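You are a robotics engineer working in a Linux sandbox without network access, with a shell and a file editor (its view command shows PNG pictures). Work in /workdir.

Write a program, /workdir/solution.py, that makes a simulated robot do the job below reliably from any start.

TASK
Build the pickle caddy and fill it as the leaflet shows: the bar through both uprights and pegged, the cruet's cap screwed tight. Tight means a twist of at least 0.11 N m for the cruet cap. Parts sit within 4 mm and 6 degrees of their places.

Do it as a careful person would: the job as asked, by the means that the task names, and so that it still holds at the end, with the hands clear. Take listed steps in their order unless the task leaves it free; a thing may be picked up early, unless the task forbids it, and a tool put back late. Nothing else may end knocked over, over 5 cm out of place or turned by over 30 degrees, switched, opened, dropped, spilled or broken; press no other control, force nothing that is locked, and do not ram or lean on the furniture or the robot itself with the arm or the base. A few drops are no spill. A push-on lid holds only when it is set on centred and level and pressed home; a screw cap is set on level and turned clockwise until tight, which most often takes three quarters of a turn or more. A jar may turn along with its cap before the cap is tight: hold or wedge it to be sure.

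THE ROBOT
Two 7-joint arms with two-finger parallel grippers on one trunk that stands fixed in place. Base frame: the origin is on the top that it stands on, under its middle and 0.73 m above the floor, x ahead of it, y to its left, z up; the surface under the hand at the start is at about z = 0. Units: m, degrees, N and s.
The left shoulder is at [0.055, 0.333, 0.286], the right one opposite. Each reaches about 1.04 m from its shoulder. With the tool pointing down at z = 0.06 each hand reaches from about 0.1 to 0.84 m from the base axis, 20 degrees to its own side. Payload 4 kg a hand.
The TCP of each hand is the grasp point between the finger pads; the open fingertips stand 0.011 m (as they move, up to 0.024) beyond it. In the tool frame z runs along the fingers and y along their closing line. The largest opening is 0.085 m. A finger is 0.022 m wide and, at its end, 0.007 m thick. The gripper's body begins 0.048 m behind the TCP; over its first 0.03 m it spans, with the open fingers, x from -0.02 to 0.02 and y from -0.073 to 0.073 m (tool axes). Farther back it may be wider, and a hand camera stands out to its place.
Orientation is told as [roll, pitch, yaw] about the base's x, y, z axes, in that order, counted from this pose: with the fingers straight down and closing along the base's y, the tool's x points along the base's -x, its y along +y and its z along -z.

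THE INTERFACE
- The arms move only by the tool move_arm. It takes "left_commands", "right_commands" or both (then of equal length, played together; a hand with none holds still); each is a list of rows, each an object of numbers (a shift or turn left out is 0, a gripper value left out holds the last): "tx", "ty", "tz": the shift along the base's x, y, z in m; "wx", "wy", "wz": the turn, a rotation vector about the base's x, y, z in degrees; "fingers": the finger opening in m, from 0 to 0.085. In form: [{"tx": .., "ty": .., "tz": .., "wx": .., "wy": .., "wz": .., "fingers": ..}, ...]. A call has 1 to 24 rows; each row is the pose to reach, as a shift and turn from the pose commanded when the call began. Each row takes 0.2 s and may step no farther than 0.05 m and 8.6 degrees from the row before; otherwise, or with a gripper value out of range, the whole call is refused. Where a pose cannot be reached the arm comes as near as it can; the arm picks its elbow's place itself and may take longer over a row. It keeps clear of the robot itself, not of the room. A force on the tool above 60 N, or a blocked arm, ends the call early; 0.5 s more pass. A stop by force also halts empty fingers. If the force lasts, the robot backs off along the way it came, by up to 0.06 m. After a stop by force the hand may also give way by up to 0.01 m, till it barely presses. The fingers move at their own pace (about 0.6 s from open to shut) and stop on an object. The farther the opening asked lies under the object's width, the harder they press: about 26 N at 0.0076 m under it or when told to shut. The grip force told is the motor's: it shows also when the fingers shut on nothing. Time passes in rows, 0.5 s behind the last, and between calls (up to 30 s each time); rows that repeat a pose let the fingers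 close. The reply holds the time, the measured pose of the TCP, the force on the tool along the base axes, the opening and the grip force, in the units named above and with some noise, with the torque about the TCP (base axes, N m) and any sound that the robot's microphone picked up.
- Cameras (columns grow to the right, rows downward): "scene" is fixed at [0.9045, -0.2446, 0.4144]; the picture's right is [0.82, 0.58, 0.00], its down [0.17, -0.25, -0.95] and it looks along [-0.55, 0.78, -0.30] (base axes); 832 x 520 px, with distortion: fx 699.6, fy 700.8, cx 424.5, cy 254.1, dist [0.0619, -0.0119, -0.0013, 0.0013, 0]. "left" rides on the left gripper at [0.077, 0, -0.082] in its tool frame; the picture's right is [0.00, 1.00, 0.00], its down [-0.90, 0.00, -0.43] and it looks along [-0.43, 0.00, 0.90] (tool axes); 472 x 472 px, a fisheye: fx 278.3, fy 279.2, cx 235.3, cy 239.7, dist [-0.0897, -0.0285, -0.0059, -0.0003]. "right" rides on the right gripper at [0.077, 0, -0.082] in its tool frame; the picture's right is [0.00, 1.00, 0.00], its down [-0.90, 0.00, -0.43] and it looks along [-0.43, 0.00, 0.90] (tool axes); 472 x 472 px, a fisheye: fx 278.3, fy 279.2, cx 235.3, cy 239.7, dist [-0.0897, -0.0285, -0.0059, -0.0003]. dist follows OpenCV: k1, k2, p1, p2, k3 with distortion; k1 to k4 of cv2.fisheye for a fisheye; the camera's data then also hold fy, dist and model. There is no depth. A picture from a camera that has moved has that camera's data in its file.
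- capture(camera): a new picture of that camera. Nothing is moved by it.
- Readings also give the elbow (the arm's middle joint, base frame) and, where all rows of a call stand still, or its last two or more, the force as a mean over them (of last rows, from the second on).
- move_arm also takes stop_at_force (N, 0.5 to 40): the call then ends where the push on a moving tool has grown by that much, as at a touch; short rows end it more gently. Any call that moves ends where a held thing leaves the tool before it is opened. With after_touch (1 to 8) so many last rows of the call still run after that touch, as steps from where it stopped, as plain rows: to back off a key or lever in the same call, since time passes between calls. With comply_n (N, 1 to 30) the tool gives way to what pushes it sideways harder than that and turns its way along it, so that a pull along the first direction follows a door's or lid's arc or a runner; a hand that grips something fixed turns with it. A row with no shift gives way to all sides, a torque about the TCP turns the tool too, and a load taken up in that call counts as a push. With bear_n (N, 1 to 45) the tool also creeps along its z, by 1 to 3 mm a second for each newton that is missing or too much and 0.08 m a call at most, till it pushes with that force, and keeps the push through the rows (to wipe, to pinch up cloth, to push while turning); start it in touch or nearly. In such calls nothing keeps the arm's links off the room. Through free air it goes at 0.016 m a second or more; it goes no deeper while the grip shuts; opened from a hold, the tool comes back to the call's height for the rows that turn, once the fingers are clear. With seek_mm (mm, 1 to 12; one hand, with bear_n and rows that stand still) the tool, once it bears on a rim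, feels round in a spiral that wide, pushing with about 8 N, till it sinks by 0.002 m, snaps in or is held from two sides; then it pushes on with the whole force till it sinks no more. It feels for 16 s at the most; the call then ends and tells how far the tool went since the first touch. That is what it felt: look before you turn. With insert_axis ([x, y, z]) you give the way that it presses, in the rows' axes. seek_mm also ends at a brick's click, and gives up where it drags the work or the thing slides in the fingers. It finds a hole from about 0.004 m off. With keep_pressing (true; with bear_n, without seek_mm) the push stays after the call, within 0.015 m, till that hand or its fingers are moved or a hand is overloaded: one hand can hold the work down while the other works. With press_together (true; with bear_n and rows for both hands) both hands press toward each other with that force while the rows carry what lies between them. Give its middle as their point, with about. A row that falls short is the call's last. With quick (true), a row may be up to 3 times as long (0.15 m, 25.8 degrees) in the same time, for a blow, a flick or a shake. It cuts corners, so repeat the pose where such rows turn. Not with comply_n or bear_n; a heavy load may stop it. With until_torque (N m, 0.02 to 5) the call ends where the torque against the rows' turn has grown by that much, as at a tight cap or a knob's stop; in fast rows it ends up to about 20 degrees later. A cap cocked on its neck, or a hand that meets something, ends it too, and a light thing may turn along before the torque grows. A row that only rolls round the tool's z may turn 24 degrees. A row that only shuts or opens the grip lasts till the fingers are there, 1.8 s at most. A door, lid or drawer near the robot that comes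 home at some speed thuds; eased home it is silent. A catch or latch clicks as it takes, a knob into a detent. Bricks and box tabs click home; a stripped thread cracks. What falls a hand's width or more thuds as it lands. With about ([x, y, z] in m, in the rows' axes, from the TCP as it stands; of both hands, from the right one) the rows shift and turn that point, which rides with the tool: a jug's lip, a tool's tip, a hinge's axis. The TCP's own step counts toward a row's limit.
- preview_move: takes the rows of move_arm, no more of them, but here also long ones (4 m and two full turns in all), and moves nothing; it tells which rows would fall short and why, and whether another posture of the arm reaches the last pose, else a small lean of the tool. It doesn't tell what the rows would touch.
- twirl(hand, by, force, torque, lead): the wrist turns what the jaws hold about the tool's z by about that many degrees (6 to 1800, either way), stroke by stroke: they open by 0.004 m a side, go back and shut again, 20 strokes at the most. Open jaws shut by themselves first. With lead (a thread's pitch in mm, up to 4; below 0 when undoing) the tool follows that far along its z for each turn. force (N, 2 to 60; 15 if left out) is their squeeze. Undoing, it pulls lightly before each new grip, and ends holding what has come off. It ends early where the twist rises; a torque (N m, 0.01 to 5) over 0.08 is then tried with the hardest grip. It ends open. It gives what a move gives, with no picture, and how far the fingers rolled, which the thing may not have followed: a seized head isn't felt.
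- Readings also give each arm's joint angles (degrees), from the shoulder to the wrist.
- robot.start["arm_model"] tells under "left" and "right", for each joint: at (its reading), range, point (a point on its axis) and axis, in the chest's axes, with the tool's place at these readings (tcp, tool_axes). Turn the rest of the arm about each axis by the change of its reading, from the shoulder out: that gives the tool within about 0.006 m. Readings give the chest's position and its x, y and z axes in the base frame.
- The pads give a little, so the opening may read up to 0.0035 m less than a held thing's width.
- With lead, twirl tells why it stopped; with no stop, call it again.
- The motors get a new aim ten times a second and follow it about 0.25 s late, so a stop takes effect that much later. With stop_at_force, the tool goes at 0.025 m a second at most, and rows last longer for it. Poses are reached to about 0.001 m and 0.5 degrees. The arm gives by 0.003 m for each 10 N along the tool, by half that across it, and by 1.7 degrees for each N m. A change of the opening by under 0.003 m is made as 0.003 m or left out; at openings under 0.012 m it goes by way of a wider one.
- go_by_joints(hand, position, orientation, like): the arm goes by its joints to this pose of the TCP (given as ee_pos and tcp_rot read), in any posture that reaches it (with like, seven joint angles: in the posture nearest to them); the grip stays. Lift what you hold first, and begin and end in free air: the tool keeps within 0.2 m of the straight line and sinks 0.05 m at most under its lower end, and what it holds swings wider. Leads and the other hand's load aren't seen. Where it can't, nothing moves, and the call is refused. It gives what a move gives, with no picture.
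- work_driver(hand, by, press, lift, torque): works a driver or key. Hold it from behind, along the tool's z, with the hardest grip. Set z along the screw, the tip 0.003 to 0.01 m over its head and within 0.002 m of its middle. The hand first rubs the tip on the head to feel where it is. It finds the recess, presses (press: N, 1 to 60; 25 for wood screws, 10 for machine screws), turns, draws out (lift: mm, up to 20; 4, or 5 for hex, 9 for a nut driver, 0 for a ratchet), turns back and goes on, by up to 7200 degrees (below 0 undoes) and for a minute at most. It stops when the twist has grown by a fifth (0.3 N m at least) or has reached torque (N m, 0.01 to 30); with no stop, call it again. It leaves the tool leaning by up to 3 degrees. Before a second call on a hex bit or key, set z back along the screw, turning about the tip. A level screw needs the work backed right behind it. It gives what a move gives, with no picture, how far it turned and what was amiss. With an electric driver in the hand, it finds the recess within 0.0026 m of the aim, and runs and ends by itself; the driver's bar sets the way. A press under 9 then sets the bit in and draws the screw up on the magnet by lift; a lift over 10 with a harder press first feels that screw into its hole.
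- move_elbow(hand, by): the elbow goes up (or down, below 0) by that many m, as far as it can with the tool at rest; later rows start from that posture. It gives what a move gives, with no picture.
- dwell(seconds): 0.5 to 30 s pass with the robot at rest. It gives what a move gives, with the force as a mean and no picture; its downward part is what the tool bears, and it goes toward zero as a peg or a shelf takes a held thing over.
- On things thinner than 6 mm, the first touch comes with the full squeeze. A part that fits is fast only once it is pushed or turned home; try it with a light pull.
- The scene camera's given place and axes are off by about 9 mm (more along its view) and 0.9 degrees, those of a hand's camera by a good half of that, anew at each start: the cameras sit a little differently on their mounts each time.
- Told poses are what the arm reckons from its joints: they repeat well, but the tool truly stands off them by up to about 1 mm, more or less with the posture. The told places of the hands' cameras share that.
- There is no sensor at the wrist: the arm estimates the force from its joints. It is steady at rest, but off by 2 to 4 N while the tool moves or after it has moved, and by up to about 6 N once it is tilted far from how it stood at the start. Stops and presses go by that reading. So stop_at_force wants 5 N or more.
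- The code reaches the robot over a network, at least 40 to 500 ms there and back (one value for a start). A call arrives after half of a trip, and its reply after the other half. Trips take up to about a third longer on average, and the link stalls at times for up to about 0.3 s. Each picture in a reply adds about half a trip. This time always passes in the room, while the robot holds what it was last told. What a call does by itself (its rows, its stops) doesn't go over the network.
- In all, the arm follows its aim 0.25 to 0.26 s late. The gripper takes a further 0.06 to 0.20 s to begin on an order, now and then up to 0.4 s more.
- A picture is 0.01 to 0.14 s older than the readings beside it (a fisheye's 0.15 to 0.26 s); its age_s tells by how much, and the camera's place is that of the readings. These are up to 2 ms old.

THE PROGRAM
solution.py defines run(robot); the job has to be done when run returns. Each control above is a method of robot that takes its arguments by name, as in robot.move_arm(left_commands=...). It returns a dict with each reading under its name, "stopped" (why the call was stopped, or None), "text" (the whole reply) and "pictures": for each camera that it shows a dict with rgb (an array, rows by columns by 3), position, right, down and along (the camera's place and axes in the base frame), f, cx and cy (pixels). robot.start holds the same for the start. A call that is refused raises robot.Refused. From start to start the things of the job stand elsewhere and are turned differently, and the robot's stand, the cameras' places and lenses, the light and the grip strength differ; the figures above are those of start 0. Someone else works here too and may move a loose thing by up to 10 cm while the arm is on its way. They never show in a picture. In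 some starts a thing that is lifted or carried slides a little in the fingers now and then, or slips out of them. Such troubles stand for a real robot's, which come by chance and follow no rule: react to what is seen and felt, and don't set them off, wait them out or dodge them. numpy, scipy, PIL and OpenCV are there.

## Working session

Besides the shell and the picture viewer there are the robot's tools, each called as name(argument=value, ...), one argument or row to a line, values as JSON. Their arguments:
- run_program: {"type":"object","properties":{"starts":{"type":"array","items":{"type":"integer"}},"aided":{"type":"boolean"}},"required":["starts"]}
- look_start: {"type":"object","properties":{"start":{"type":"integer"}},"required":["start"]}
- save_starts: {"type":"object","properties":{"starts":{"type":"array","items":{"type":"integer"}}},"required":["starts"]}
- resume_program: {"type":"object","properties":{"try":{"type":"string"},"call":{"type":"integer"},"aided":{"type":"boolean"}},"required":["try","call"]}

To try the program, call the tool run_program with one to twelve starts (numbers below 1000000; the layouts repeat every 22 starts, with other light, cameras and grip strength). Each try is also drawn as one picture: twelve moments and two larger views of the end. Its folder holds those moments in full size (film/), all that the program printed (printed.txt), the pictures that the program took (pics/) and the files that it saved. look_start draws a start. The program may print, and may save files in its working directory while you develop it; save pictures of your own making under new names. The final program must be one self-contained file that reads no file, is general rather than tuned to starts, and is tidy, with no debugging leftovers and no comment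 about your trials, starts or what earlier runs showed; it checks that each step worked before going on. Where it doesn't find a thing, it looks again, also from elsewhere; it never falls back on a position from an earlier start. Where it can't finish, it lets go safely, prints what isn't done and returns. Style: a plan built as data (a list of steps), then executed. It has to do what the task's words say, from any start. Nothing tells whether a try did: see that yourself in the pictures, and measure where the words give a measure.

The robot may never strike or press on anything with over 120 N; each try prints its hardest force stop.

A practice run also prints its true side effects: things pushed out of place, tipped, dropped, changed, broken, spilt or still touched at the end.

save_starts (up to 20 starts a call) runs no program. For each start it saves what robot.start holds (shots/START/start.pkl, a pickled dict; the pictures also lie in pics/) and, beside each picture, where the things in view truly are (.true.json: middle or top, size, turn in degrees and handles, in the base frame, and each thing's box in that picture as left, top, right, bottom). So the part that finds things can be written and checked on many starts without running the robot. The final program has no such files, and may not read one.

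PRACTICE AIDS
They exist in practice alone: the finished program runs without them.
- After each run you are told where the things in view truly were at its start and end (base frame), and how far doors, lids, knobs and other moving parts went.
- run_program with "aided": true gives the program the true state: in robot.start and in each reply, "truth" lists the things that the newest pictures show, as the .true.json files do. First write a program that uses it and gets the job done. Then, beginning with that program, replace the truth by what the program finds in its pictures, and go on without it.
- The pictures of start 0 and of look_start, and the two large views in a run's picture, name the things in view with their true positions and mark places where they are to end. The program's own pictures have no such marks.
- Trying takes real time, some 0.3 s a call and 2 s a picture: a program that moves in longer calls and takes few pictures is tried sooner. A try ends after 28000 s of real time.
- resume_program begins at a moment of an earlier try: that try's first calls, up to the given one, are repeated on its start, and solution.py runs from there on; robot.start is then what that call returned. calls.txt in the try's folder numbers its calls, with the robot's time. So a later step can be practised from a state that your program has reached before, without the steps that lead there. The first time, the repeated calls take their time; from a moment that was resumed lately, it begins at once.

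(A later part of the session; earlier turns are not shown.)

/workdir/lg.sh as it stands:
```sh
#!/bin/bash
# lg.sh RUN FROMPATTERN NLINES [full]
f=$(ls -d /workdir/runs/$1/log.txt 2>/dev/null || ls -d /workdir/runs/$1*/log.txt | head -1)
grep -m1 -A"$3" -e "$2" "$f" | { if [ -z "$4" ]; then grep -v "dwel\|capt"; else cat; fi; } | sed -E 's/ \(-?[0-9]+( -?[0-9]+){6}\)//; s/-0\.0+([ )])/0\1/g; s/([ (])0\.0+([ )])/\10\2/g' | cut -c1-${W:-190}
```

run_program(
  starts=[37,38,39,40,41,42,43,47,51,55,56,57],
  aided=true,
)

```text
start 37: the program ran to its end; ended at 1220 s after 755 calls; force stops 0; side effects: none; picture: runs/028_start37/film.png
truly, at the start (base frame, m): caddy base middle [0.39, 0.65, 0.024], turned 90.0 degrees; white pickle crock middle [0.367, 0.423, 0.038], turned 12.0 degrees; blue pickle crock middle [0.541, 0.632, 0.033], turned -60.0 degrees; soy cruet middle [0.392, 0.228, 0.023], turned -177.0 degrees; chilli shaker middle [0.349, 0.834, 0.052], turned 118.0 degrees; caddy upright middle [0.44, 0.45, 0.085], turned 90.0 degrees; locking peg middle [0.47, 0.36, 0.038], turned 90.0 degrees; caddy upright middle [0.44, 0.85, 0.085], turned 90.0 degrees; locking peg middle [0.47, 0.94, 0.038], turned 90.0 degrees; carrying bar middle [0.242, 0.671, 0.02], turned 93.0 degrees; white crock lid middle [0.489, 0.268, 0.019], turned 11.0 degrees; blue crock lid middle [0.244, 0.97, 0.025], turned -38.0 degrees; cruet cap middle [0.206, 0.353, 0.02], turned 71.0 degrees; pickle caddy leaflet middle [0.102, 0.646, 0.133], turned 90.0 degrees; black board middle [0.37, 0.65, 0.015], turned 90.0 degrees; teal t-shirt middle [0.328, -0.09, 0.022], its own corners (two of the hem, then the upper outer ends) [[0.379, -0.067, 0.003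], [0.324, -0.096, 0.002], [0.296, -0.028, 0.001], [0.372, -0.205, 0.002]], the middle of its top edge [0.283, -0.125, 0.002], 22% lying open
truly, at the end (base frame, m): caddy base middle [0.39, 0.651, 0.024], turned 90.0 degrees; white pickle crock middle [0.425, 0.616, 0.044], turned 24.0 degrees; blue pickle crock middle [0.426, 0.687, 0.044], turned -29.0 degrees; soy cruet middle [0.354, 0.616, 0.055], turned -75.0 degrees; chilli shaker middle [0.355, 0.688, 0.058], turned 104.0 degrees; caddy upright middle [0.389, 0.562, 0.091], turned 90.0 degrees; locking peg middle [0.389, 0.75, 0.154], turned 90.0 degrees; caddy upright middle [0.39, 0.74, 0.091], turned 90.0 degrees; locking peg middle [0.39, 0.552, 0.154], turned 90.0 degrees; carrying bar middle [0.39, 0.651, 0.142], turned 90.0 degrees; white crock lid middle [0.424, 0.616, 0.077], turned 53.0 degrees; blue crock lid middle [0.426, 0.687, 0.077], turned -45.0 degrees; cruet cap middle [0.354, 0.616, 0.094], turned -77.0 degrees; black board middle [0.37, 0.65, 0.015], turned 90.0 degrees; teal t-shirt middle [0.328, -0.09, 0.022], its own corners (two of the hem, then the upper outer ends) [[0.379, -0.067, 0.003], [0.324, -0.096, 0.002], [0.296, -0.028, 0.001], [0.372, -0.205, 0.002]], the middle of its top edge [0.283, -0.125, 0.002], 22% lying open; folded yellow t-shirt middle [0.385, -0.395, 0.031], turned 91.0 degrees
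bar: the bar slipped out of the fingers
peg 1: the peg 1 did not go into its seat
the caddy is built and filled

start 38: the program ran to its end; ended at 929 s after 538 calls; force stops 0; side effects: none; picture: runs/028_start38/film.png
truly, at the start (base frame, m): caddy base middle [0.391, 0.623, 0.024], turned 179.0 degrees; white pickle crock middle [0.363, 0.445, 0.038], turned 163.0 degrees; blue pickle crock middle [0.332, 0.833, 0.038], turned 89.0 degrees; soy cruet middle [0.497, 0.297, 0.049], turned -131.0 degrees; chilli shaker middle [0.462, 0.89, 0.052], turned -164.0 degrees; caddy upright middle [0.438, 0.445, 0.085], turned 89.0 degrees; locking peg middle [0.466, 0.355, 0.038], turned 89.0 degrees; caddy upright middle [0.447, 0.845, 0.085], turned 89.0 degrees; locking peg middle [0.479, 0.934, 0.038], turned 89.0 degrees; carrying bar middle [0.263, 0.649, 0.02], turned 89.0 degrees; white crock lid middle [0.402, 0.337, 0.025], turned 171.0 degrees; blue crock lid middle [0.236, 0.947, 0.025], turned -39.0 degrees; cruet cap middle [0.219, 0.377, 0.026], turned 110.0 degrees; pickle caddy leaflet middle [0.097, 0.628, 0.133], turned 91.0 degrees; teal t-shirt middle [0.328, -0.09, 0.022], its own corners (two of the hem, then the upper outer ends) [[0.379, -0.067, 0.003], [0.324, -0.096, 0.002], [0.296, -0.028, 0.001], [0.372, -0.205, 0.002]], the middle of its top edge [0.283, -0.125, 0.002], 22% lying open; black board middle [0.373, 0.647, 0.015], turned 89.0 degrees
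truly, at the end (base frame, m): caddy base middle [0.393, 0.624, 0.024], turned 179.0 degrees; white pickle crock middle [0.431, 0.659, 0.044], turned 150.0 degrees; blue pickle crock middle [0.359, 0.661, 0.044], turned 81.0 degrees; soy cruet middle [0.429, 0.588, 0.055], turned -153.0 degrees; chilli shaker middle [0.358, 0.59, 0.058], turned 149.0 degrees; caddy upright middle [0.304, 0.627, 0.091], turned -1.0 degrees; locking peg middle [0.293, 0.628, 0.154], turned 179.0 degrees; caddy upright middle [0.482, 0.623, 0.091], turned -1.0 degrees; locking peg middle [0.491, 0.622, 0.154], turned -1.0 degrees; carrying bar middle [0.392, 0.625, 0.142], turned 179.0 degrees; white crock lid middle [0.431, 0.659, 0.077], turned -155.0 degrees; blue crock lid middle [0.359, 0.66, 0.077], turned -62.0 degrees; cruet cap middle [0.429, 0.588, 0.094], turned 71.0 degrees; black board middle [0.373, 0.647, 0.015], turned 89.0 degrees; teal t-shirt middle [0.328, -0.09, 0.022], its own corners (two of the hem, then the upper outer ends) [[0.379, -0.067, 0.003], [0.324, -0.096, 0.002], [0.296, -0.028, 0.001], [0.372, -0.205, 0.002]], the middle of its top edge [0.283, -0.125, 0.002], 22% lying open; folded yellow t-shirt middle [0.385, -0.395, 0.031], turned 91.0 degrees
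the caddy is built and filled

start 39: the program ran to its end; ended at 1026 s after 666 calls; force stops 0; side effects: none; picture: runs/028_start39/film.png
truly, at the start (base frame, m): caddy base middle [0.421, 0.609, 0.024], turned -111.0 degrees; white pickle crock middle [0.543, 0.427, 0.032], turned -115.0 degrees; blue pickle crock middle [0.512, 0.855, 0.038], turned 3.0 degrees; soy cruet middle [0.464, 0.233, 0.023], turned 0.0 degrees; chilli shaker middle [0.305, 0.872, 0.052], turned -175.0 degrees; caddy upright middle [0.44, 0.45, 0.085], turned 90.0 degrees; locking peg middle [0.47, 0.36, 0.038], turned 90.0 degrees; caddy upright middle [0.44, 0.85, 0.085], turned 90.0 degrees; locking peg middle [0.47, 0.94, 0.038], turned 90.0 degrees; carrying bar middle [0.26, 0.65, 0.02], turned 90.0 degrees; white crock lid middle [0.336, 0.268, 0.019], turned -175.0 degrees; blue crock lid middle [0.195, 0.935, 0.016], turned 143.0 degrees; cruet cap middle [0.178, 0.366, 0.014], turned -30.0 degrees; pickle caddy leaflet middle [0.094, 0.66, 0.133], turned 91.0 degrees; teal t-shirt middle [0.328, -0.09, 0.022], its own corners (two of the hem, then the upper outer ends) [[0.379, -0.067, 0.003], [0.324, -0.096, 0.002], [0.296, -0.028, 0.001], [0.372, -0.205, 0.002]], the middle of its top edge [0.283, -0.125, 0.002], 22% lying open; black board middle [0.37, 0.65, 0.015], turned 90.0 degrees
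truly, at the end (base frame, m): caddy base middle [0.423, 0.61, 0.024], turned -111.0 degrees; white pickle crock middle [0.404, 0.657, 0.044], turned -69.0 degrees; blue pickle crock middle [0.378, 0.589, 0.044], turned -74.0 degrees; soy cruet middle [0.469, 0.631, 0.055], turned -110.0 degrees; chilli shaker middle [0.445, 0.564, 0.058], turned 153.0 degrees; caddy upright middle [0.455, 0.693, 0.091], turned 69.0 degrees; locking peg middle [0.387, 0.518, 0.154], turned 69.0 degrees; caddy upright middle [0.391, 0.527, 0.091], turned 69.0 degrees; locking peg middle [0.459, 0.702, 0.154], turned 69.0 degrees; carrying bar middle [0.423, 0.61, 0.142], turned 69.0 degrees; white crock lid middle [0.403, 0.657, 0.077], turned -69.0 degrees; blue crock lid middle [0.378, 0.589, 0.077], turned 126.0 degrees; cruet cap middle [0.469, 0.631, 0.094], turned 167.0 degrees; black board middle [0.37, 0.65, 0.015], turned 90.0 degrees; teal t-shirt middle [0.328, -0.09, 0.022], its own corners (two of the hem, then the upper outer ends) [[0.379, -0.067, 0.003], [0.324, -0.096, 0.002], [0.296, -0.028, 0.001], [0.372, -0.205, 0.002]], the middle of its top edge [0.283, -0.125, 0.002], 22% lying open; folded yellow t-shirt middle [0.385, -0.395, 0.031], turned 91.0 degrees
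the caddy is built and filled

start 40: the program ran to its end; ended at 1080 s after 703 calls; force stops 0; side effects: none; picture: runs/028_start40/film.png
truly, at the start (base frame, m): caddy base middle [0.407, 0.648, 0.024], turned 94.0 degrees; white pickle crock middle [0.277, 0.479, 0.038], turned 89.0 degrees; blue pickle crock middle [0.27, 0.886, 0.038], turned -127.0 degrees; soy cruet middle [0.244, 0.378, 0.049], turned -3.0 degrees; chilli shaker middle [0.261, 0.811, 0.052], turned 0.0 degrees; caddy upright middle [0.391, 0.462, 0.085], turned 89.0 degrees; locking peg middle [0.42, 0.372, 0.038], turned 89.0 degrees; caddy upright middle [0.398, 0.862, 0.085], turned 89.0 degrees; locking peg middle [0.429, 0.952, 0.038], turned 89.0 degrees; carrying bar middle [0.215, 0.665, 0.02], turned 89.0 degrees; white crock lid middle [0.352, 0.285, 0.02], turned -45.0 degrees; blue crock lid middle [0.195, 0.973, 0.025], turned -178.0 degrees; cruet cap middle [0.155, 0.358, 0.02], turned -38.0 degrees; pickle caddy leaflet middle [0.05, 0.698, 0.133], turned 89.0 degrees; teal t-shirt middle [0.278, -0.09, 0.022], its own corners (two of the hem, then the upper outer ends) [[0.329, -0.067, 0.003], [0.274, -0.096, 0.002], [0.246, -0.028, 0.001], [0.322, -0.205, 0.002]], the middle of its top edge [0.233, -0.125, 0.002], 22% lying open; hand mill leaflet middle [-0.177, 0.87, 0.133], turned 90.0 degrees
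truly, at the end (base frame, m): caddy base middle [0.407, 0.65, 0.024], turned 94.0 degrees; white pickle crock middle [0.444, 0.616, 0.044], turned 81.0 degrees; blue pickle crock middle [0.439, 0.689, 0.044], turned -111.0 degrees; soy cruet middle [0.374, 0.611, 0.055], turned 137.0 degrees; chilli shaker middle [0.369, 0.684, 0.058], turned -17.0 degrees; caddy upright middle [0.4, 0.739, 0.091], turned 94.0 degrees; locking peg middle [0.399, 0.749, 0.154], turned 93.0 degrees; caddy upright middle [0.413, 0.561, 0.091], turned 94.0 degrees; locking peg middle [0.413, 0.552, 0.153], turned 94.0 degrees; carrying bar middle [0.406, 0.651, 0.142], turned 94.0 degrees; white crock lid middle [0.444, 0.617, 0.077], turned 10.0 degrees; blue crock lid middle [0.439, 0.688, 0.077], turned 179.0 degrees; cruet cap middle [0.374, 0.611, 0.094], turned -59.0 degrees; black board middle [0.325, 0.663, 0.015], turned 89.0 degrees; folded yellow t-shirt middle [0.335, -0.395, 0.031], turned 91.0 degrees; teal t-shirt middle [0.278, -0.09, 0.022], its own corners (two of the hem, then the upper outer ends) [[0.329, -0.067, 0.003], [0.274, -0.096, 0.002], [0.246, -0.028, 0.001], [0.322, -0.205, 0.002]], the middle of its top edge [0.233, -0.125, 0.002], 22% lying open
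cap: the hand was held up on its way to the cap
cap: the hand was held up on its way to the cap
cap: the hand was held up on its way to the cap
bar: the bar slipped out of the fingers
the caddy is built and filled

start 41: the program ran to its end; ended at 938 s after 605 calls; force stops 0; side effects: none; picture: runs/028_start41/film.png
truly, at the start (base frame, m): caddy base middle [0.405, 0.65, 0.024], turned 90.0 degrees; white pickle crock middle [0.529, 0.615, 0.038], turned -20.0 degrees; blue pickle crock middle [0.346, 1.032, 0.032], turned 69.0 degrees; soy cruet middle [0.417, 0.22, 0.023], turned 174.0 degrees; chilli shaker middle [0.379, 0.908, 0.052], turned -45.0 degrees; caddy upright middle [0.453, 0.45, 0.085], turned 90.0 degrees; locking peg middle [0.483, 0.359, 0.038], turned 90.0 degrees; caddy upright middle [0.457, 0.85, 0.085], turned 90.0 degrees; locking peg middle [0.487, 0.939, 0.038], turned 90.0 degrees; carrying bar middle [0.257, 0.602, 0.02], turned -100.0 degrees; white crock lid middle [0.344, 0.33, 0.025], turned -32.0 degrees; blue crock lid middle [0.254, 0.942, 0.025], turned 164.0 degrees; cruet cap middle [0.235, 0.339, 0.026], turned 94.0 degrees; pickle caddy leaflet middle [0.092, 0.622, 0.133], turned 91.0 degrees; teal t-shirt middle [0.328, -0.09, 0.022], its own corners (two of the hem, then the upper outer ends) [[0.379, -0.067, 0.003], [0.324, -0.096, 0.002], [0.296, -0.028, 0.001], [0.372, -0.205, 0.002]], the middle of its top edge [0.283, -0.125, 0.002], 22% lying open; black board middle [0.385, 0.65, 0.015], turned 90.0 degrees
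truly, at the end (base frame, m): caddy base middle [0.405, 0.651, 0.024], turned 89.0 degrees; white pickle crock middle [0.44, 0.615, 0.044], turned -12.0 degrees; blue pickle crock middle [0.441, 0.687, 0.044], turned 49.0 degrees; chilli shaker middle [0.371, 0.688, 0.058], turned -78.0 degrees; caddy upright middle [0.407, 0.739, 0.091], turned 89.0 degrees; locking peg middle [0.483, 0.359, 0.038], turned 90.0 degrees; caddy upright middle [0.404, 0.563, 0.091], turned 89.0 degrees; locking peg middle [0.403, 0.504, 0.016], turned -171.0 degrees; carrying bar middle [0.406, 0.651, 0.142], turned -91.0 degrees; white crock lid middle [0.44, 0.615, 0.077], turned 7.0 degrees; blue crock lid middle [0.441, 0.688, 0.077], turned 158.0 degrees; black board middle [0.385, 0.65, 0.015], turned 90.0 degrees; teal t-shirt middle [0.328, -0.09, 0.022], its own corners (two of the hem, then the upper outer ends) [[0.379, -0.067, 0.003], [0.324, -0.096, 0.002], [0.296, -0.028, 0.001], [0.372, -0.205, 0.002]], the middle of its top edge [0.283, -0.125, 0.002], 22% lying open; folded yellow t-shirt middle [0.385, -0.395, 0.031], turned 91.0 degrees; folded yellow t-shirt middle [0.375, -0.399, 0.01], turned 89.0 degrees; pickle caddy leaflet middle [0.092, 0.622, 0.133], turned 91.0 degrees
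peg 1: the peg 1 does not sit in its seat
peg 1: the peg 1 does not sit in its seat
peg 1: the peg 1 cannot be reached
peg 1: the peg 1 cannot be reached
peg 1: the peg 1 cannot be reached
not done: peg 1, peg 2

start 42: the program ran to its end; ended at 1185 s after 642 calls; force stops 0; side effects: none; picture: runs/028_start42/film.png
truly, at the start (base frame, m): caddy base middle [0.39, 0.65, 0.024], turned 90.0 degrees; white pickle crock middle [0.515, 0.585, 0.038], turned -105.0 degrees; blue pickle crock middle [0.452, 1.022, 0.035], turned -66.0 degrees; soy cruet middle [0.36, 0.328, 0.049], turned -22.0 degrees; chilli shaker middle [0.42, 0.899, 0.052], turned -35.0 degrees; caddy upright middle [0.44, 0.45, 0.085], turned 90.0 degrees; locking peg middle [0.47, 0.36, 0.038], turned 90.0 degrees; caddy upright middle [0.44, 0.85, 0.085], turned 90.0 degrees; locking peg middle [0.47, 0.94, 0.038], turned 90.0 degrees; carrying bar middle [0.266, 0.605, 0.02], turned -86.0 degrees; white crock lid middle [0.495, 0.273, 0.02], turned 0.0 degrees; blue crock lid middle [0.226, 0.939, 0.025], turned 133.0 degrees; cruet cap middle [0.178, 0.372, 0.014], turned 101.0 degrees; pickle caddy leaflet middle [0.089, 0.632, 0.133], turned 92.0 degrees; teal t-shirt middle [0.328, -0.09, 0.022], its own corners (two of the hem, then the upper outer ends) [[0.379, -0.067, 0.003], [0.324, -0.096, 0.002], [0.296, -0.028, 0.001], [0.372, -0.205, 0.002]], the middle of its top edge [0.283, -0.125, 0.002], 22% lying open; black board middle [0.37, 0.65, 0.015], turned 90.0 degrees
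truly, at the end (base frame, m): caddy base middle [0.39, 0.652, 0.024], turned 90.0 degrees; white pickle crock middle [0.425, 0.616, 0.044], turned -102.0 degrees; blue pickle crock middle [0.426, 0.689, 0.044], turned -84.0 degrees; soy cruet middle [0.354, 0.616, 0.055], turned 94.0 degrees; chilli shaker middle [0.355, 0.689, 0.058], turned -46.0 degrees; caddy upright middle [0.391, 0.741, 0.091], turned 90.0 degrees; locking peg middle [0.391, 0.753, 0.154], turned 90.0 degrees; caddy upright middle [0.389, 0.564, 0.091], turned 90.0 degrees; locking peg middle [0.39, 0.555, 0.154], turned 90.0 degrees; carrying bar middle [0.39, 0.654, 0.142], turned -90.0 degrees; white crock lid middle [0.425, 0.615, 0.077], turned 60.0 degrees; blue crock lid middle [0.426, 0.69, 0.077], turned 132.0 degrees; cruet cap middle [0.354, 0.616, 0.094], turned 128.0 degrees; black board middle [0.37, 0.65, 0.015], turned 90.0 degrees; teal t-shirt middle [0.328, -0.09, 0.022], its own corners (two of the hem, then the upper outer ends) [[0.379, -0.067, 0.003], [0.324, -0.096, 0.002], [0.296, -0.028, 0.001], [0.372, -0.205, 0.002]], the middle of its top edge [0.283, -0.125, 0.002], 22% lying open; folded yellow t-shirt middle [0.385, -0.395, 0.031], turned 91.0 degrees
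the caddy is built and filled

start 43: the program ran to its end; ended at 349 s after 174 calls; force stops 0; side effects: none; picture: runs/028_start43/film.png
truly, at the start (base frame, m): caddy base middle [0.39, 0.55, 0.024], turned 90.0 degrees; white pickle crock middle [0.347, 0.347, 0.038], turned 28.0 degrees; blue pickle crock middle [0.541, 0.803, 0.033], turned 151.0 degrees; soy cruet middle [0.474, 0.167, 0.037], turned -154.0 degrees; chilli shaker middle [0.512, 0.894, 0.052], turned -69.0 degrees; caddy upright middle [0.44, 0.35, 0.085], turned 90.0 degrees; locking peg middle [0.47, 0.26, 0.038], turned 90.0 degrees; caddy upright middle [0.44, 0.75, 0.085], turned 90.0 degrees; locking peg middle [0.47, 0.84, 0.038], turned 90.0 degrees; carrying bar middle [0.26, 0.55, 0.02], turned 90.0 degrees; white crock lid middle [0.378, 0.244, 0.025], turned -59.0 degrees; blue crock lid middle [0.288, 0.779, 0.025], turned 32.0 degrees; cruet cap middle [0.225, 0.281, 0.026], turned -48.0 degrees; black board middle [0.37, 0.55, 0.015], turned 90.0 degrees; pickle caddy leaflet middle [0.091, 0.643, 0.133], turned 88.0 degrees; teal t-shirt middle [0.328, -0.19, 0.022], its own corners (two of the hem, then the upper outer ends) [[0.379, -0.167, 0.003], [0.324, -0.196, 0.002], [0.296, -0.128, 0.001], [0.372, -0.305, 0.002]], the middle of its top edge [0.283, -0.225, 0.002], 22% lying open
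truly, at the end (base frame, m): caddy base middle [0.39, 0.55, 0.024], turned 90.0 degrees; white pickle crock middle [0.347, 0.347, 0.038], turned 28.0 degrees; blue pickle crock middle [0.541, 0.803, 0.033], turned 151.0 degrees; soy cruet middle [0.474, 0.167, 0.037], turned -154.0 degrees; chilli shaker middle [0.512, 0.894, 0.052], turned -69.0 degrees; caddy upright middle [0.441, 0.35, 0.085], turned 91.0 degrees; locking peg middle [0.47, 0.26, 0.038], turned 90.0 degrees; caddy upright middle [0.44, 0.75, 0.085], turned 90.0 degrees; locking peg middle [0.47, 0.84, 0.038], turned 90.0 degrees; carrying bar middle [0.26, 0.55, 0.02], turned 90.0 degrees; white crock lid middle [0.378, 0.244, 0.025], turned -59.0 degrees; blue crock lid middle [0.288, 0.779, 0.025], turned 32.0 degrees; cruet cap middle [0.225, 0.281, 0.026], turned -48.0 degrees; teal t-shirt middle [0.328, -0.19, 0.022], its own corners (two of the hem, then the upper outer ends) [[0.379, -0.167, 0.003], [0.324, -0.196, 0.002], [0.296, -0.128, 0.001], [0.372, -0.305, 0.002]], the middle of its top edge [0.283, -0.225, 0.002], 22% lying open; black board middle [0.37, 0.55, 0.015], turned 90.0 degrees; folded yellow t-shirt middle [0.385, -0.495, 0.031], turned 91.0 degrees
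upright 1: the upright 1 hangs askew in the fingers
upright 1: the upright 1 hangs askew in the fingers
upright 1: the upright 1 hangs askew in the fingers
upright 1: the upright 1 hangs askew in the fingers
upright 1: the upright 1 hangs askew in the fingers
not done: upright 1, upright 2, white crock, blue crock, white lid, blue lid, cruet, cap, shaker, bar, peg 1, peg 2

start 47: the program ran to its end; ended at 1042 s after 592 calls; force stops 0; side effects: none; picture: runs/028_start47/film.png
truly, at the start (base frame, m): caddy base middle [0.358, 0.597, 0.024], turned 3.0 degrees; white pickle crock middle [0.483, 0.415, 0.035], turned -168.0 degrees; blue pickle crock middle [0.275, 0.785, 0.038], turned 90.0 degrees; soy cruet middle [0.368, 0.216, 0.037], turned 124.0 degrees; chilli shaker middle [0.299, 0.719, 0.052], turned 33.0 degrees; caddy upright middle [0.39, 0.4, 0.085], turned 90.0 degrees; locking peg middle [0.42, 0.31, 0.038], turned 90.0 degrees; caddy upright middle [0.39, 0.8, 0.085], turned 90.0 degrees; locking peg middle [0.42, 0.89, 0.038], turned 90.0 degrees; carrying bar middle [0.21, 0.6, 0.02], turned 90.0 degrees; white crock lid middle [0.233, 0.274, 0.025], turned 94.0 degrees; blue crock lid middle [0.195, 0.84, 0.025], turned 79.0 degrees; cruet cap middle [0.152, 0.353, 0.014], turned 93.0 degrees; pickle caddy leaflet middle [0.045, 0.675, 0.133], turned 90.0 degrees; black board middle [0.32, 0.6, 0.015], turned 90.0 degrees; teal t-shirt middle [0.278, -0.14, 0.022], its own corners (two of the hem, then the upper outer ends) [[0.329, -0.117, 0.003], [0.274, -0.146, 0.002], [0.246, -0.078, 0.001], [0.322, -0.255, 0.002]], the middle of its top edge [0.233, -0.175, 0.002], 22% lying open
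truly, at the end (base frame, m): caddy base middle [0.359, 0.598, 0.024], turned 3.0 degrees; white pickle crock middle [0.326, 0.562, 0.044], turned -143.0 degrees; blue pickle crock middle [0.398, 0.566, 0.044], turned 22.0 degrees; soy cruet middle [0.321, 0.633, 0.055], turned 103.0 degrees; chilli shaker middle [0.394, 0.636, 0.058], turned -14.0 degrees; caddy upright middle [0.272, 0.593, 0.091], turned 3.0 degrees; locking peg middle [0.261, 0.594, 0.154], turned -177.0 degrees; caddy upright middle [0.448, 0.603, 0.091], turned 3.0 degrees; locking peg middle [0.459, 0.604, 0.154], turned -177.0 degrees; carrying bar middle [0.36, 0.599, 0.142], turned -177.0 degrees; white crock lid middle [0.325, 0.562, 0.077], turned 169.0 degrees; blue crock lid middle [0.397, 0.565, 0.077], turned 47.0 degrees; cruet cap middle [0.321, 0.633, 0.094], turned 45.0 degrees; black board middle [0.32, 0.6, 0.015], turned 90.0 degrees; teal t-shirt middle [0.278, -0.14, 0.022], its own corners (two of the hem, then the upper outer ends) [[0.329, -0.117, 0.003], [0.274, -0.146, 0.002], [0.246, -0.078, 0.001], [0.322, -0.255, 0.002]], the middle of its top edge [0.233, -0.175, 0.002], 22% lying open; folded yellow t-shirt middle [0.335, -0.445, 0.031], turned 91.0 degrees
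cap: the cap cannot be reached
cap: the cap cannot be reached
cap: the cap cannot be reached
the caddy is built and filled

start 51: the program ran to its end; ended at 1002 s after 582 calls; force stops 0; side effects: none; picture: runs/028_start51/film.png
truly, at the start (base frame, m): caddy base middle [0.363, 0.609, 0.024], turned -95.0 degrees; white pickle crock middle [0.253, 0.405, 0.038], turned -65.0 degrees; blue pickle crock middle [0.492, 0.935, 0.033], turned -23.0 degrees; soy cruet middle [0.294, 0.21, 0.037], turned -93.0 degrees; chilli shaker middle [0.302, 0.898, 0.052], turned 142.0 degrees; caddy upright middle [0.39, 0.4, 0.085], turned 90.0 degrees; locking peg middle [0.42, 0.31, 0.038], turned 90.0 degrees; caddy upright middle [0.39, 0.8, 0.085], turned 90.0 degrees; locking peg middle [0.42, 0.89, 0.038], turned 90.0 degrees; carrying bar middle [0.218, 0.691, 0.02], turned -89.0 degrees; white crock lid middle [0.305, 0.284, 0.025], turned -93.0 degrees; blue crock lid middle [0.198, 0.863, 0.025], turned -175.0 degrees; cruet cap middle [0.151, 0.297, 0.014], turned -119.0 degrees; pickle caddy leaflet middle [0.046, 0.649, 0.133], turned 89.0 degrees; black board middle [0.32, 0.6, 0.015], turned 90.0 degrees; teal t-shirt middle [0.278, -0.14, 0.022], its own corners (two of the hem, then the upper outer ends) [[0.329, -0.117, 0.003], [0.274, -0.146, 0.002], [0.246, -0.078, 0.001], [0.322, -0.255, 0.002]], the middle of its top edge [0.233, -0.175, 0.002], 22% lying open
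truly, at the end (base frame, m): caddy base middle [0.365, 0.612, 0.024], turned -96.0 degrees; white pickle crock middle [0.333, 0.651, 0.044], turned -144.0 degrees; blue pickle crock middle [0.327, 0.58, 0.044], turned 18.0 degrees; soy cruet middle [0.404, 0.644, 0.055], turned 175.0 degrees; chilli shaker middle [0.398, 0.573, 0.058], turned 98.0 degrees; caddy upright middle [0.356, 0.523, 0.091], turned 84.0 degrees; locking peg middle [0.375, 0.71, 0.154], turned 84.0 degrees; caddy upright middle [0.374, 0.7, 0.091], turned 84.0 degrees; locking peg middle [0.354, 0.514, 0.154], turned 84.0 degrees; carrying bar middle [0.365, 0.612, 0.142], turned -96.0 degrees; white crock lid middle [0.334, 0.652, 0.077], turned -34.0 degrees; blue crock lid middle [0.327, 0.58, 0.077], turned 173.0 degrees; cruet cap middle [0.404, 0.644, 0.094], turned 138.0 degrees; black board middle [0.32, 0.6, 0.015], turned 90.0 degrees; teal t-shirt middle [0.278, -0.14, 0.022], its own corners (two of the hem, then the upper outer ends) [[0.329, -0.117, 0.003], [0.274, -0.146, 0.002], [0.246, -0.078, 0.001], [0.322, -0.255, 0.002]], the middle of its top edge [0.233, -0.175, 0.002], 22% lying open; folded yellow t-shirt middle [0.335, -0.445, 0.031], turned 91.0 degrees
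cap: the cap cannot be reached
the caddy is built and filled

start 55: the program ran to its end; ended at 901 s after 600 calls; force stops 0; side effects: none; picture: runs/028_start55/film.png
truly, at the start (base frame, m): caddy base middle [0.341, 0.6, 0.024], turned 91.0 degrees; white pickle crock middle [0.491, 0.632, 0.033], turned 32.0 degrees; blue pickle crock middle [0.298, 0.772, 0.038], turned -29.0 degrees; soy cruet middle [0.455, 0.216, 0.037], turned -67.0 degrees; chilli shaker middle [0.358, 0.904, 0.052], turned -159.0 degrees; caddy upright middle [0.395, 0.401, 0.085], turned 91.0 degrees; locking peg middle [0.427, 0.312, 0.038], turned 91.0 degrees; caddy upright middle [0.386, 0.801, 0.085], turned 91.0 degrees; locking peg middle [0.414, 0.892, 0.038], turned 91.0 degrees; carrying bar middle [0.211, 0.598, 0.02], turned 91.0 degrees; white crock lid middle [0.303, 0.233, 0.023], turned -4.0 degrees; blue crock lid middle [0.215, 0.787, 0.025], turned 173.0 degrees; cruet cap middle [0.164, 0.355, 0.021], turned 170.0 degrees; pickle caddy leaflet middle [0.045, 0.6, 0.133], turned 90.0 degrees; folded yellow t-shirt middle [0.335, -0.445, 0.031], turned 91.0 degrees; folded yellow t-shirt middle [0.325, -0.449, 0.01], turned 89.0 degrees
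truly, at the end (base frame, m): caddy base middle [0.341, 0.601, 0.024], turned 91.0 degrees; white pickle crock middle [0.377, 0.566, 0.044], turned 38.0 degrees; blue pickle crock middle [0.375, 0.637, 0.044], turned -24.0 degrees; soy cruet middle [0.306, 0.564, 0.055], turned 164.0 degrees; chilli shaker middle [0.305, 0.637, 0.058], turned -176.0 degrees; caddy upright middle [0.342, 0.512, 0.091], turned 91.0 degrees; locking peg middle [0.338, 0.701, 0.154], turned 91.0 degrees; caddy upright middle [0.339, 0.69, 0.091], turned 91.0 degrees; locking peg middle [0.342, 0.503, 0.154], turned 91.0 degrees; carrying bar middle [0.34, 0.602, 0.142], turned 91.0 degrees; white crock lid middle [0.376, 0.566, 0.077], turned 61.0 degrees; blue crock lid middle [0.376, 0.637, 0.077], turned 158.0 degrees; cruet cap middle [0.306, 0.564, 0.094], turned 13.0 degrees; black board middle [0.321, 0.6, 0.015], turned 91.0 degrees; teal t-shirt middle [0.278, -0.14, 0.022], its own corners (two of the hem, then the upper outer ends) [[0.329, -0.117, 0.003], [0.274, -0.146, 0.002], [0.246, -0.078, 0.001], [0.322, -0.255, 0.002]], the middle of its top edge [0.233, -0.175, 0.002], 22% lying open; folded yellow t-shirt middle [0.335, -0.445, 0.031], turned 91.0 degrees
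blue crock: the blue crock is no longer where it was
the caddy is built and filled

start 56: the program ran to its end; ended at 865 s after 503 calls; force stops 0; side effects: none; picture: runs/028_start56/film.png
truly, at the start (base frame, m): caddy base middle [0.452, 0.703, 0.024], turned -104.0 degrees; white pickle crock middle [0.348, 0.51, 0.038], turned 108.0 degrees; blue pickle crock middle [0.302, 0.821, 0.038], turned -84.0 degrees; soy cruet middle [0.483, 0.213, 0.023], turned 1.0 degrees; chilli shaker middle [0.215, 0.999, 0.052], turned 119.0 degrees; caddy upright middle [0.43, 0.451, 0.085], turned 90.0 degrees; locking peg middle [0.46, 0.361, 0.038], turned 90.0 degrees; caddy upright middle [0.428, 0.851, 0.085], turned 90.0 degrees; locking peg middle [0.458, 0.941, 0.038], turned 90.0 degrees; carrying bar middle [0.249, 0.65, 0.02], turned 90.0 degrees; white crock lid middle [0.324, 0.356, 0.025], turned 0.0 degrees; blue crock lid middle [0.201, 0.926, 0.023], turned 174.0 degrees; cruet cap middle [0.153, 0.344, 0.012], turned -27.0 degrees; pickle caddy leaflet middle [0.095, 0.65, 0.133], turned 90.0 degrees; black board middle [0.359, 0.651, 0.015], turned 90.0 degrees; teal t-shirt middle [0.328, -0.09, 0.022], its own corners (two of the hem, then the upper outer ends) [[0.379, -0.067, 0.003], [0.324, -0.096, 0.002], [0.296, -0.028, 0.001], [0.372, -0.205, 0.002]], the middle of its top edge [0.283, -0.125, 0.002], 22% lying open
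truly, at the end (base frame, m): caddy base middle [0.452, 0.703, 0.024], turned -104.0 degrees; white pickle crock middle [0.427, 0.748, 0.044], turned 136.0 degrees; soy cruet middle [0.497, 0.729, 0.055], turned 68.0 degrees; chilli shaker middle [0.215, 0.999, 0.052], turned 119.0 degrees; caddy upright middle [0.431, 0.617, 0.091], turned 76.0 degrees; locking peg middle [0.46, 0.361, 0.038], turned 90.0 degrees; caddy upright middle [0.473, 0.789, 0.091], turned 76.0 degrees; locking peg middle [0.458, 0.941, 0.038], turned 90.0 degrees; carrying bar middle [0.249, 0.65, 0.02], turned 90.0 degrees; white crock lid middle [0.428, 0.748, 0.077], turned 37.0 degrees; cruet cap middle [0.153, 0.344, 0.012], turned -27.0 degrees; teal t-shirt middle [0.328, -0.09, 0.022], its own corners (two of the hem, then the upper outer ends) [[0.379, -0.067, 0.003], [0.324, -0.096, 0.002], [0.296, -0.028, 0.001], [0.372, -0.205, 0.002]], the middle of its top edge [0.283, -0.125, 0.002], 22% lying open; folded yellow t-shirt middle [0.385, -0.395, 0.031], turned 91.0 degrees; folded yellow t-shirt middle [0.375, -0.399, 0.01], turned 89.0 degrees; pickle caddy leaflet middle [0.095, 0.65, 0.133], turned 90.0 degrees; black board middle [0.359, 0.651, 0.015], turned 90.0 degrees
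white crock: the white crock is no longer where it was
cap: the cap is not to be seen
cap: the cap is not to be seen
cap: the cap is not to be seen
cap: the cap is not to be seen
cap: the cap is not to be seen
not done: cap, shaker, bar, peg 1, peg 2

start 57: the program ran to its end; ended at 889 s after 539 calls; force stops 0; side effects: none; picture: runs/028_start57/film.png
truly, at the start (base frame, m): caddy base middle [0.405, 0.593, 0.024], turned -75.0 degrees; white pickle crock middle [0.469, 0.256, 0.038], turned 148.0 degrees; blue pickle crock middle [0.335, 0.935, 0.038], turned 64.0 degrees; soy cruet middle [0.248, 0.32, 0.049], turned -123.0 degrees; chilli shaker middle [0.456, 0.762, 0.052], turned -112.0 degrees; caddy upright middle [0.39, 0.4, 0.085], turned 90.0 degrees; locking peg middle [0.42, 0.31, 0.038], turned 90.0 degrees; caddy upright middle [0.39, 0.8, 0.085], turned 90.0 degrees; locking peg middle [0.42, 0.89, 0.038], turned 90.0 degrees; carrying bar middle [0.21, 0.6, 0.02], turned 90.0 degrees; white crock lid middle [0.301, 0.223, 0.02], turned -168.0 degrees; blue crock lid middle [0.136, 0.86, 0.013], turned 10.0 degrees; cruet cap middle [0.172, 0.646, 0.026], turned -93.0 degrees; pickle caddy leaflet middle [0.041, 0.601, 0.133], turned 91.0 degrees; folded yellow t-shirt middle [0.335, -0.445, 0.031], turned 91.0 degrees; black board middle [0.32, 0.6, 0.015], turned 90.0 degrees
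truly, at the end (base frame, m): caddy base middle [0.406, 0.594, 0.024], turned -75.0 degrees; white pickle crock middle [0.364, 0.62, 0.044], turned -107.0 degrees; blue pickle crock middle [0.383, 0.551, 0.044], turned 60.0 degrees; soy cruet middle [0.431, 0.638, 0.055], turned 145.0 degrees; chilli shaker middle [0.451, 0.569, 0.058], turned -138.0 degrees; caddy upright middle [0.384, 0.68, 0.091], turned 105.0 degrees; locking peg middle [0.381, 0.69, 0.154], turned 106.0 degrees; caddy upright middle [0.429, 0.508, 0.091], turned 105.0 degrees; locking peg middle [0.432, 0.499, 0.154], turned 105.0 degrees; carrying bar middle [0.407, 0.594, 0.142], turned 105.0 degrees; white crock lid middle [0.363, 0.621, 0.077], turned -56.0 degrees; blue crock lid middle [0.383, 0.551, 0.077], turned -34.0 degrees; cruet cap middle [0.431, 0.638, 0.094], turned 140.0 degrees; black board middle [0.32, 0.6, 0.015], turned 90.0 degrees; teal t-shirt middle [0.278, -0.14, 0.022], its own corners (two of the hem, then the upper outer ends) [[0.329, -0.117, 0.003], [0.274, -0.146, 0.002], [0.246, -0.078, 0.001], [0.322, -0.255, 0.002]], the middle of its top edge [0.233, -0.175, 0.002], 22% lying open; folded yellow t-shirt middle [0.335, -0.445, 0.031], turned 91.0 degrees
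blue crock: the blue crock is no longer where it was
the caddy is built and filled
```

```bash
cd /workdir; W=210 ./lg.sh 028_start43 "STEP upright 1" 42; cd dev; export OMP_NUM_THREADS=1 OPENBLAS_NUM_THREADS=1; grep -B4 -m1 SEE_LOAD ../runs/028_start43/log.txt | grep capt
```

```text
==== STEP upright 1 call 35 t53
FIND_STRAYS set()
  #36 move 7  t84 (434.2 352.9 224.0) (-0.2 0 -89.7) F(-0.1 1.1 1.4) T(-0.16 0.02 0.01) op85.1 
  #39 move 14  t89 (434.5 353.1 225.1) (0.1 -0.4 169.9) F(-2.2 -1.4 1.3) T(0.16 -0.05 0.13) op85.1 
LOCATE 0.50 upright 1 (436.5 356.4 84.9) T0.4 err(-3.5 6.4 -0.1) trueT0 yawerr0.5 sc(44 35 20 25 42 33) cpu5
TAKE upright 1 cost0.6 grip[0, 0, 125] tilt0 roll-87>-67
  #42 move 14  t99 (436.7 356.9 186.8) (0 0.0 -89.6) F(-0.9 -0.6 1.7) T(0.08 -0.18 0.24) op74.4 
  #45 move 1  t101 (437.1 357.2 175.3) (-0.3 -0.4 -90.2) F(-1.2 -0.1 1.8) T(0.06 -0.23 0.18) op74.4 
  #46 move 8 stop_a=8 t103 (436.9 357.2 136.7) (-0.3 -0.4 -90.2) F(0.5 0.1 0.8) T(-0.05 0.06 0.26) op74.4 
  #47 move 1  t104 (437.1 357.2 136.8) (-0.2 -0.4 -90.2) F(0.7 -0.1 0.9) T(-0.03 0.04 0.26) op56.2 
TAKE upright 1 (436.7 356.4 84.6) T0.5 err(-3.3 6.4 -0.4) trueT0 yawerr-0.1 sc(42 46) cpu0
  #48 move 4  t106 (437.1 357.0 161.3) (-0.2 -0.4 -90.2) F(-0.4 -0.3 -0.8) T(-0.08 -0.02 0.11) op55.9 
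  #49 move 9  t108 (384.8 466.2 182.5) (-0.2 -0.4 -90.7) F(0.2 -0.9 0.5) T(0.25 0.19 0.03) op55.9 
SEE_BASE base (384.4 548.0 24.0) T0.0 err(-5.6 -2.0 0) trueT0 yawerr-0.7 sc(90) cpu0
SEE_LOAD False slide35.0 upright 1 (384.4 465.5 95.3) T0.5 err(-0.6 6.5 -35.7) trueT1 yawerr-0.6 inhand(-0.3 -0.1 160.2)(0.1 0 -57.3) sc(7 11 14 9 8 14) cpu1
!!!! TROUBLE the upright 1 hangs askew in the fingers
RECOVER 
  #52 move 8  t113 (384.9 466.3 242.6) (-0.1 -0.4 -90.7) F(-1.5 -0.5 0.8) T(0.13 -0.06 0.03) op55.9 
  #53 move 9  t116 (437.1 356.8 196.3) (-0.4 -0.4 -90.1) F(0.2 -0.6 -1.5) T(0.01 0.08 0.12) op55.9 
SEE_LOAD False slide35.0 upright 1 (436.5 356.1 109.5) T0.6 err(-1.5 6.1 -35.5) trueT1 yawerr0 inhand(-0.3 0 160.2)(0.1 0 -57.3) sc(9 6 18 12 5 7) cpu1
  #56 move 1  t119 (437.2 356.8 191.5) (-0.1 0 -90.2) F(-0.3 -0.8 -0.2) T(0.02 -0.03 0.16) op55.9 
  #57 move 24 stop_a=7 t124 (437.2 357.2 144.0) (-0.1 -0.3 -90.1) F(1.7 -0.8 0.8) T(0.09 0.21 0.12) op55.9 
  #58 move 7 stop_a=7 t126 (437.5 357.5 136.7) (-0.1 -0.7 -90.2) F(0.2 -0.1 1.1) T(0.08 -0.04 0.14) op55.9 ["stopped in row 7 (left hand): the force on the tool changed by as much as was asked; the commanded po
  #59 move 1  t128 (436.3 357.2 136.8) (-0.2 -0.7 -90.2) F(-0.9 -0.5 1.0) T(0.10 0.02 0.09) op65.1 
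  #60 move 4  t129 (436.9 357.9 186.4) (-0.1 -0.7 -90.2) F(-0.1 -1.8 1.0) T(0.18 0.10 -0.04) op65.1 
FIND_STRAYS set()
  #61 move 3  t131 (437.4 356.3 189.7) (-0.1 0 -110.0) F(0.4 -0.7 -0.4) T(0.05 0.22 0.07) op65.1 
  #64 move 14  t136 (437.4 356.1 189.6) (-0.1 -0.1 149.9) F(0.5 0.8 0.7) T(-0.21 0.20 0.24) op65.1 
LOCATE 0.48 upright 1 (439.6 355.9 84.4) T0.1 err(0.6 5.9 -0.6) trueT0 yawerr-2.0 sc(24 35 25 11 15 17) cpu9
  #51 capt
```

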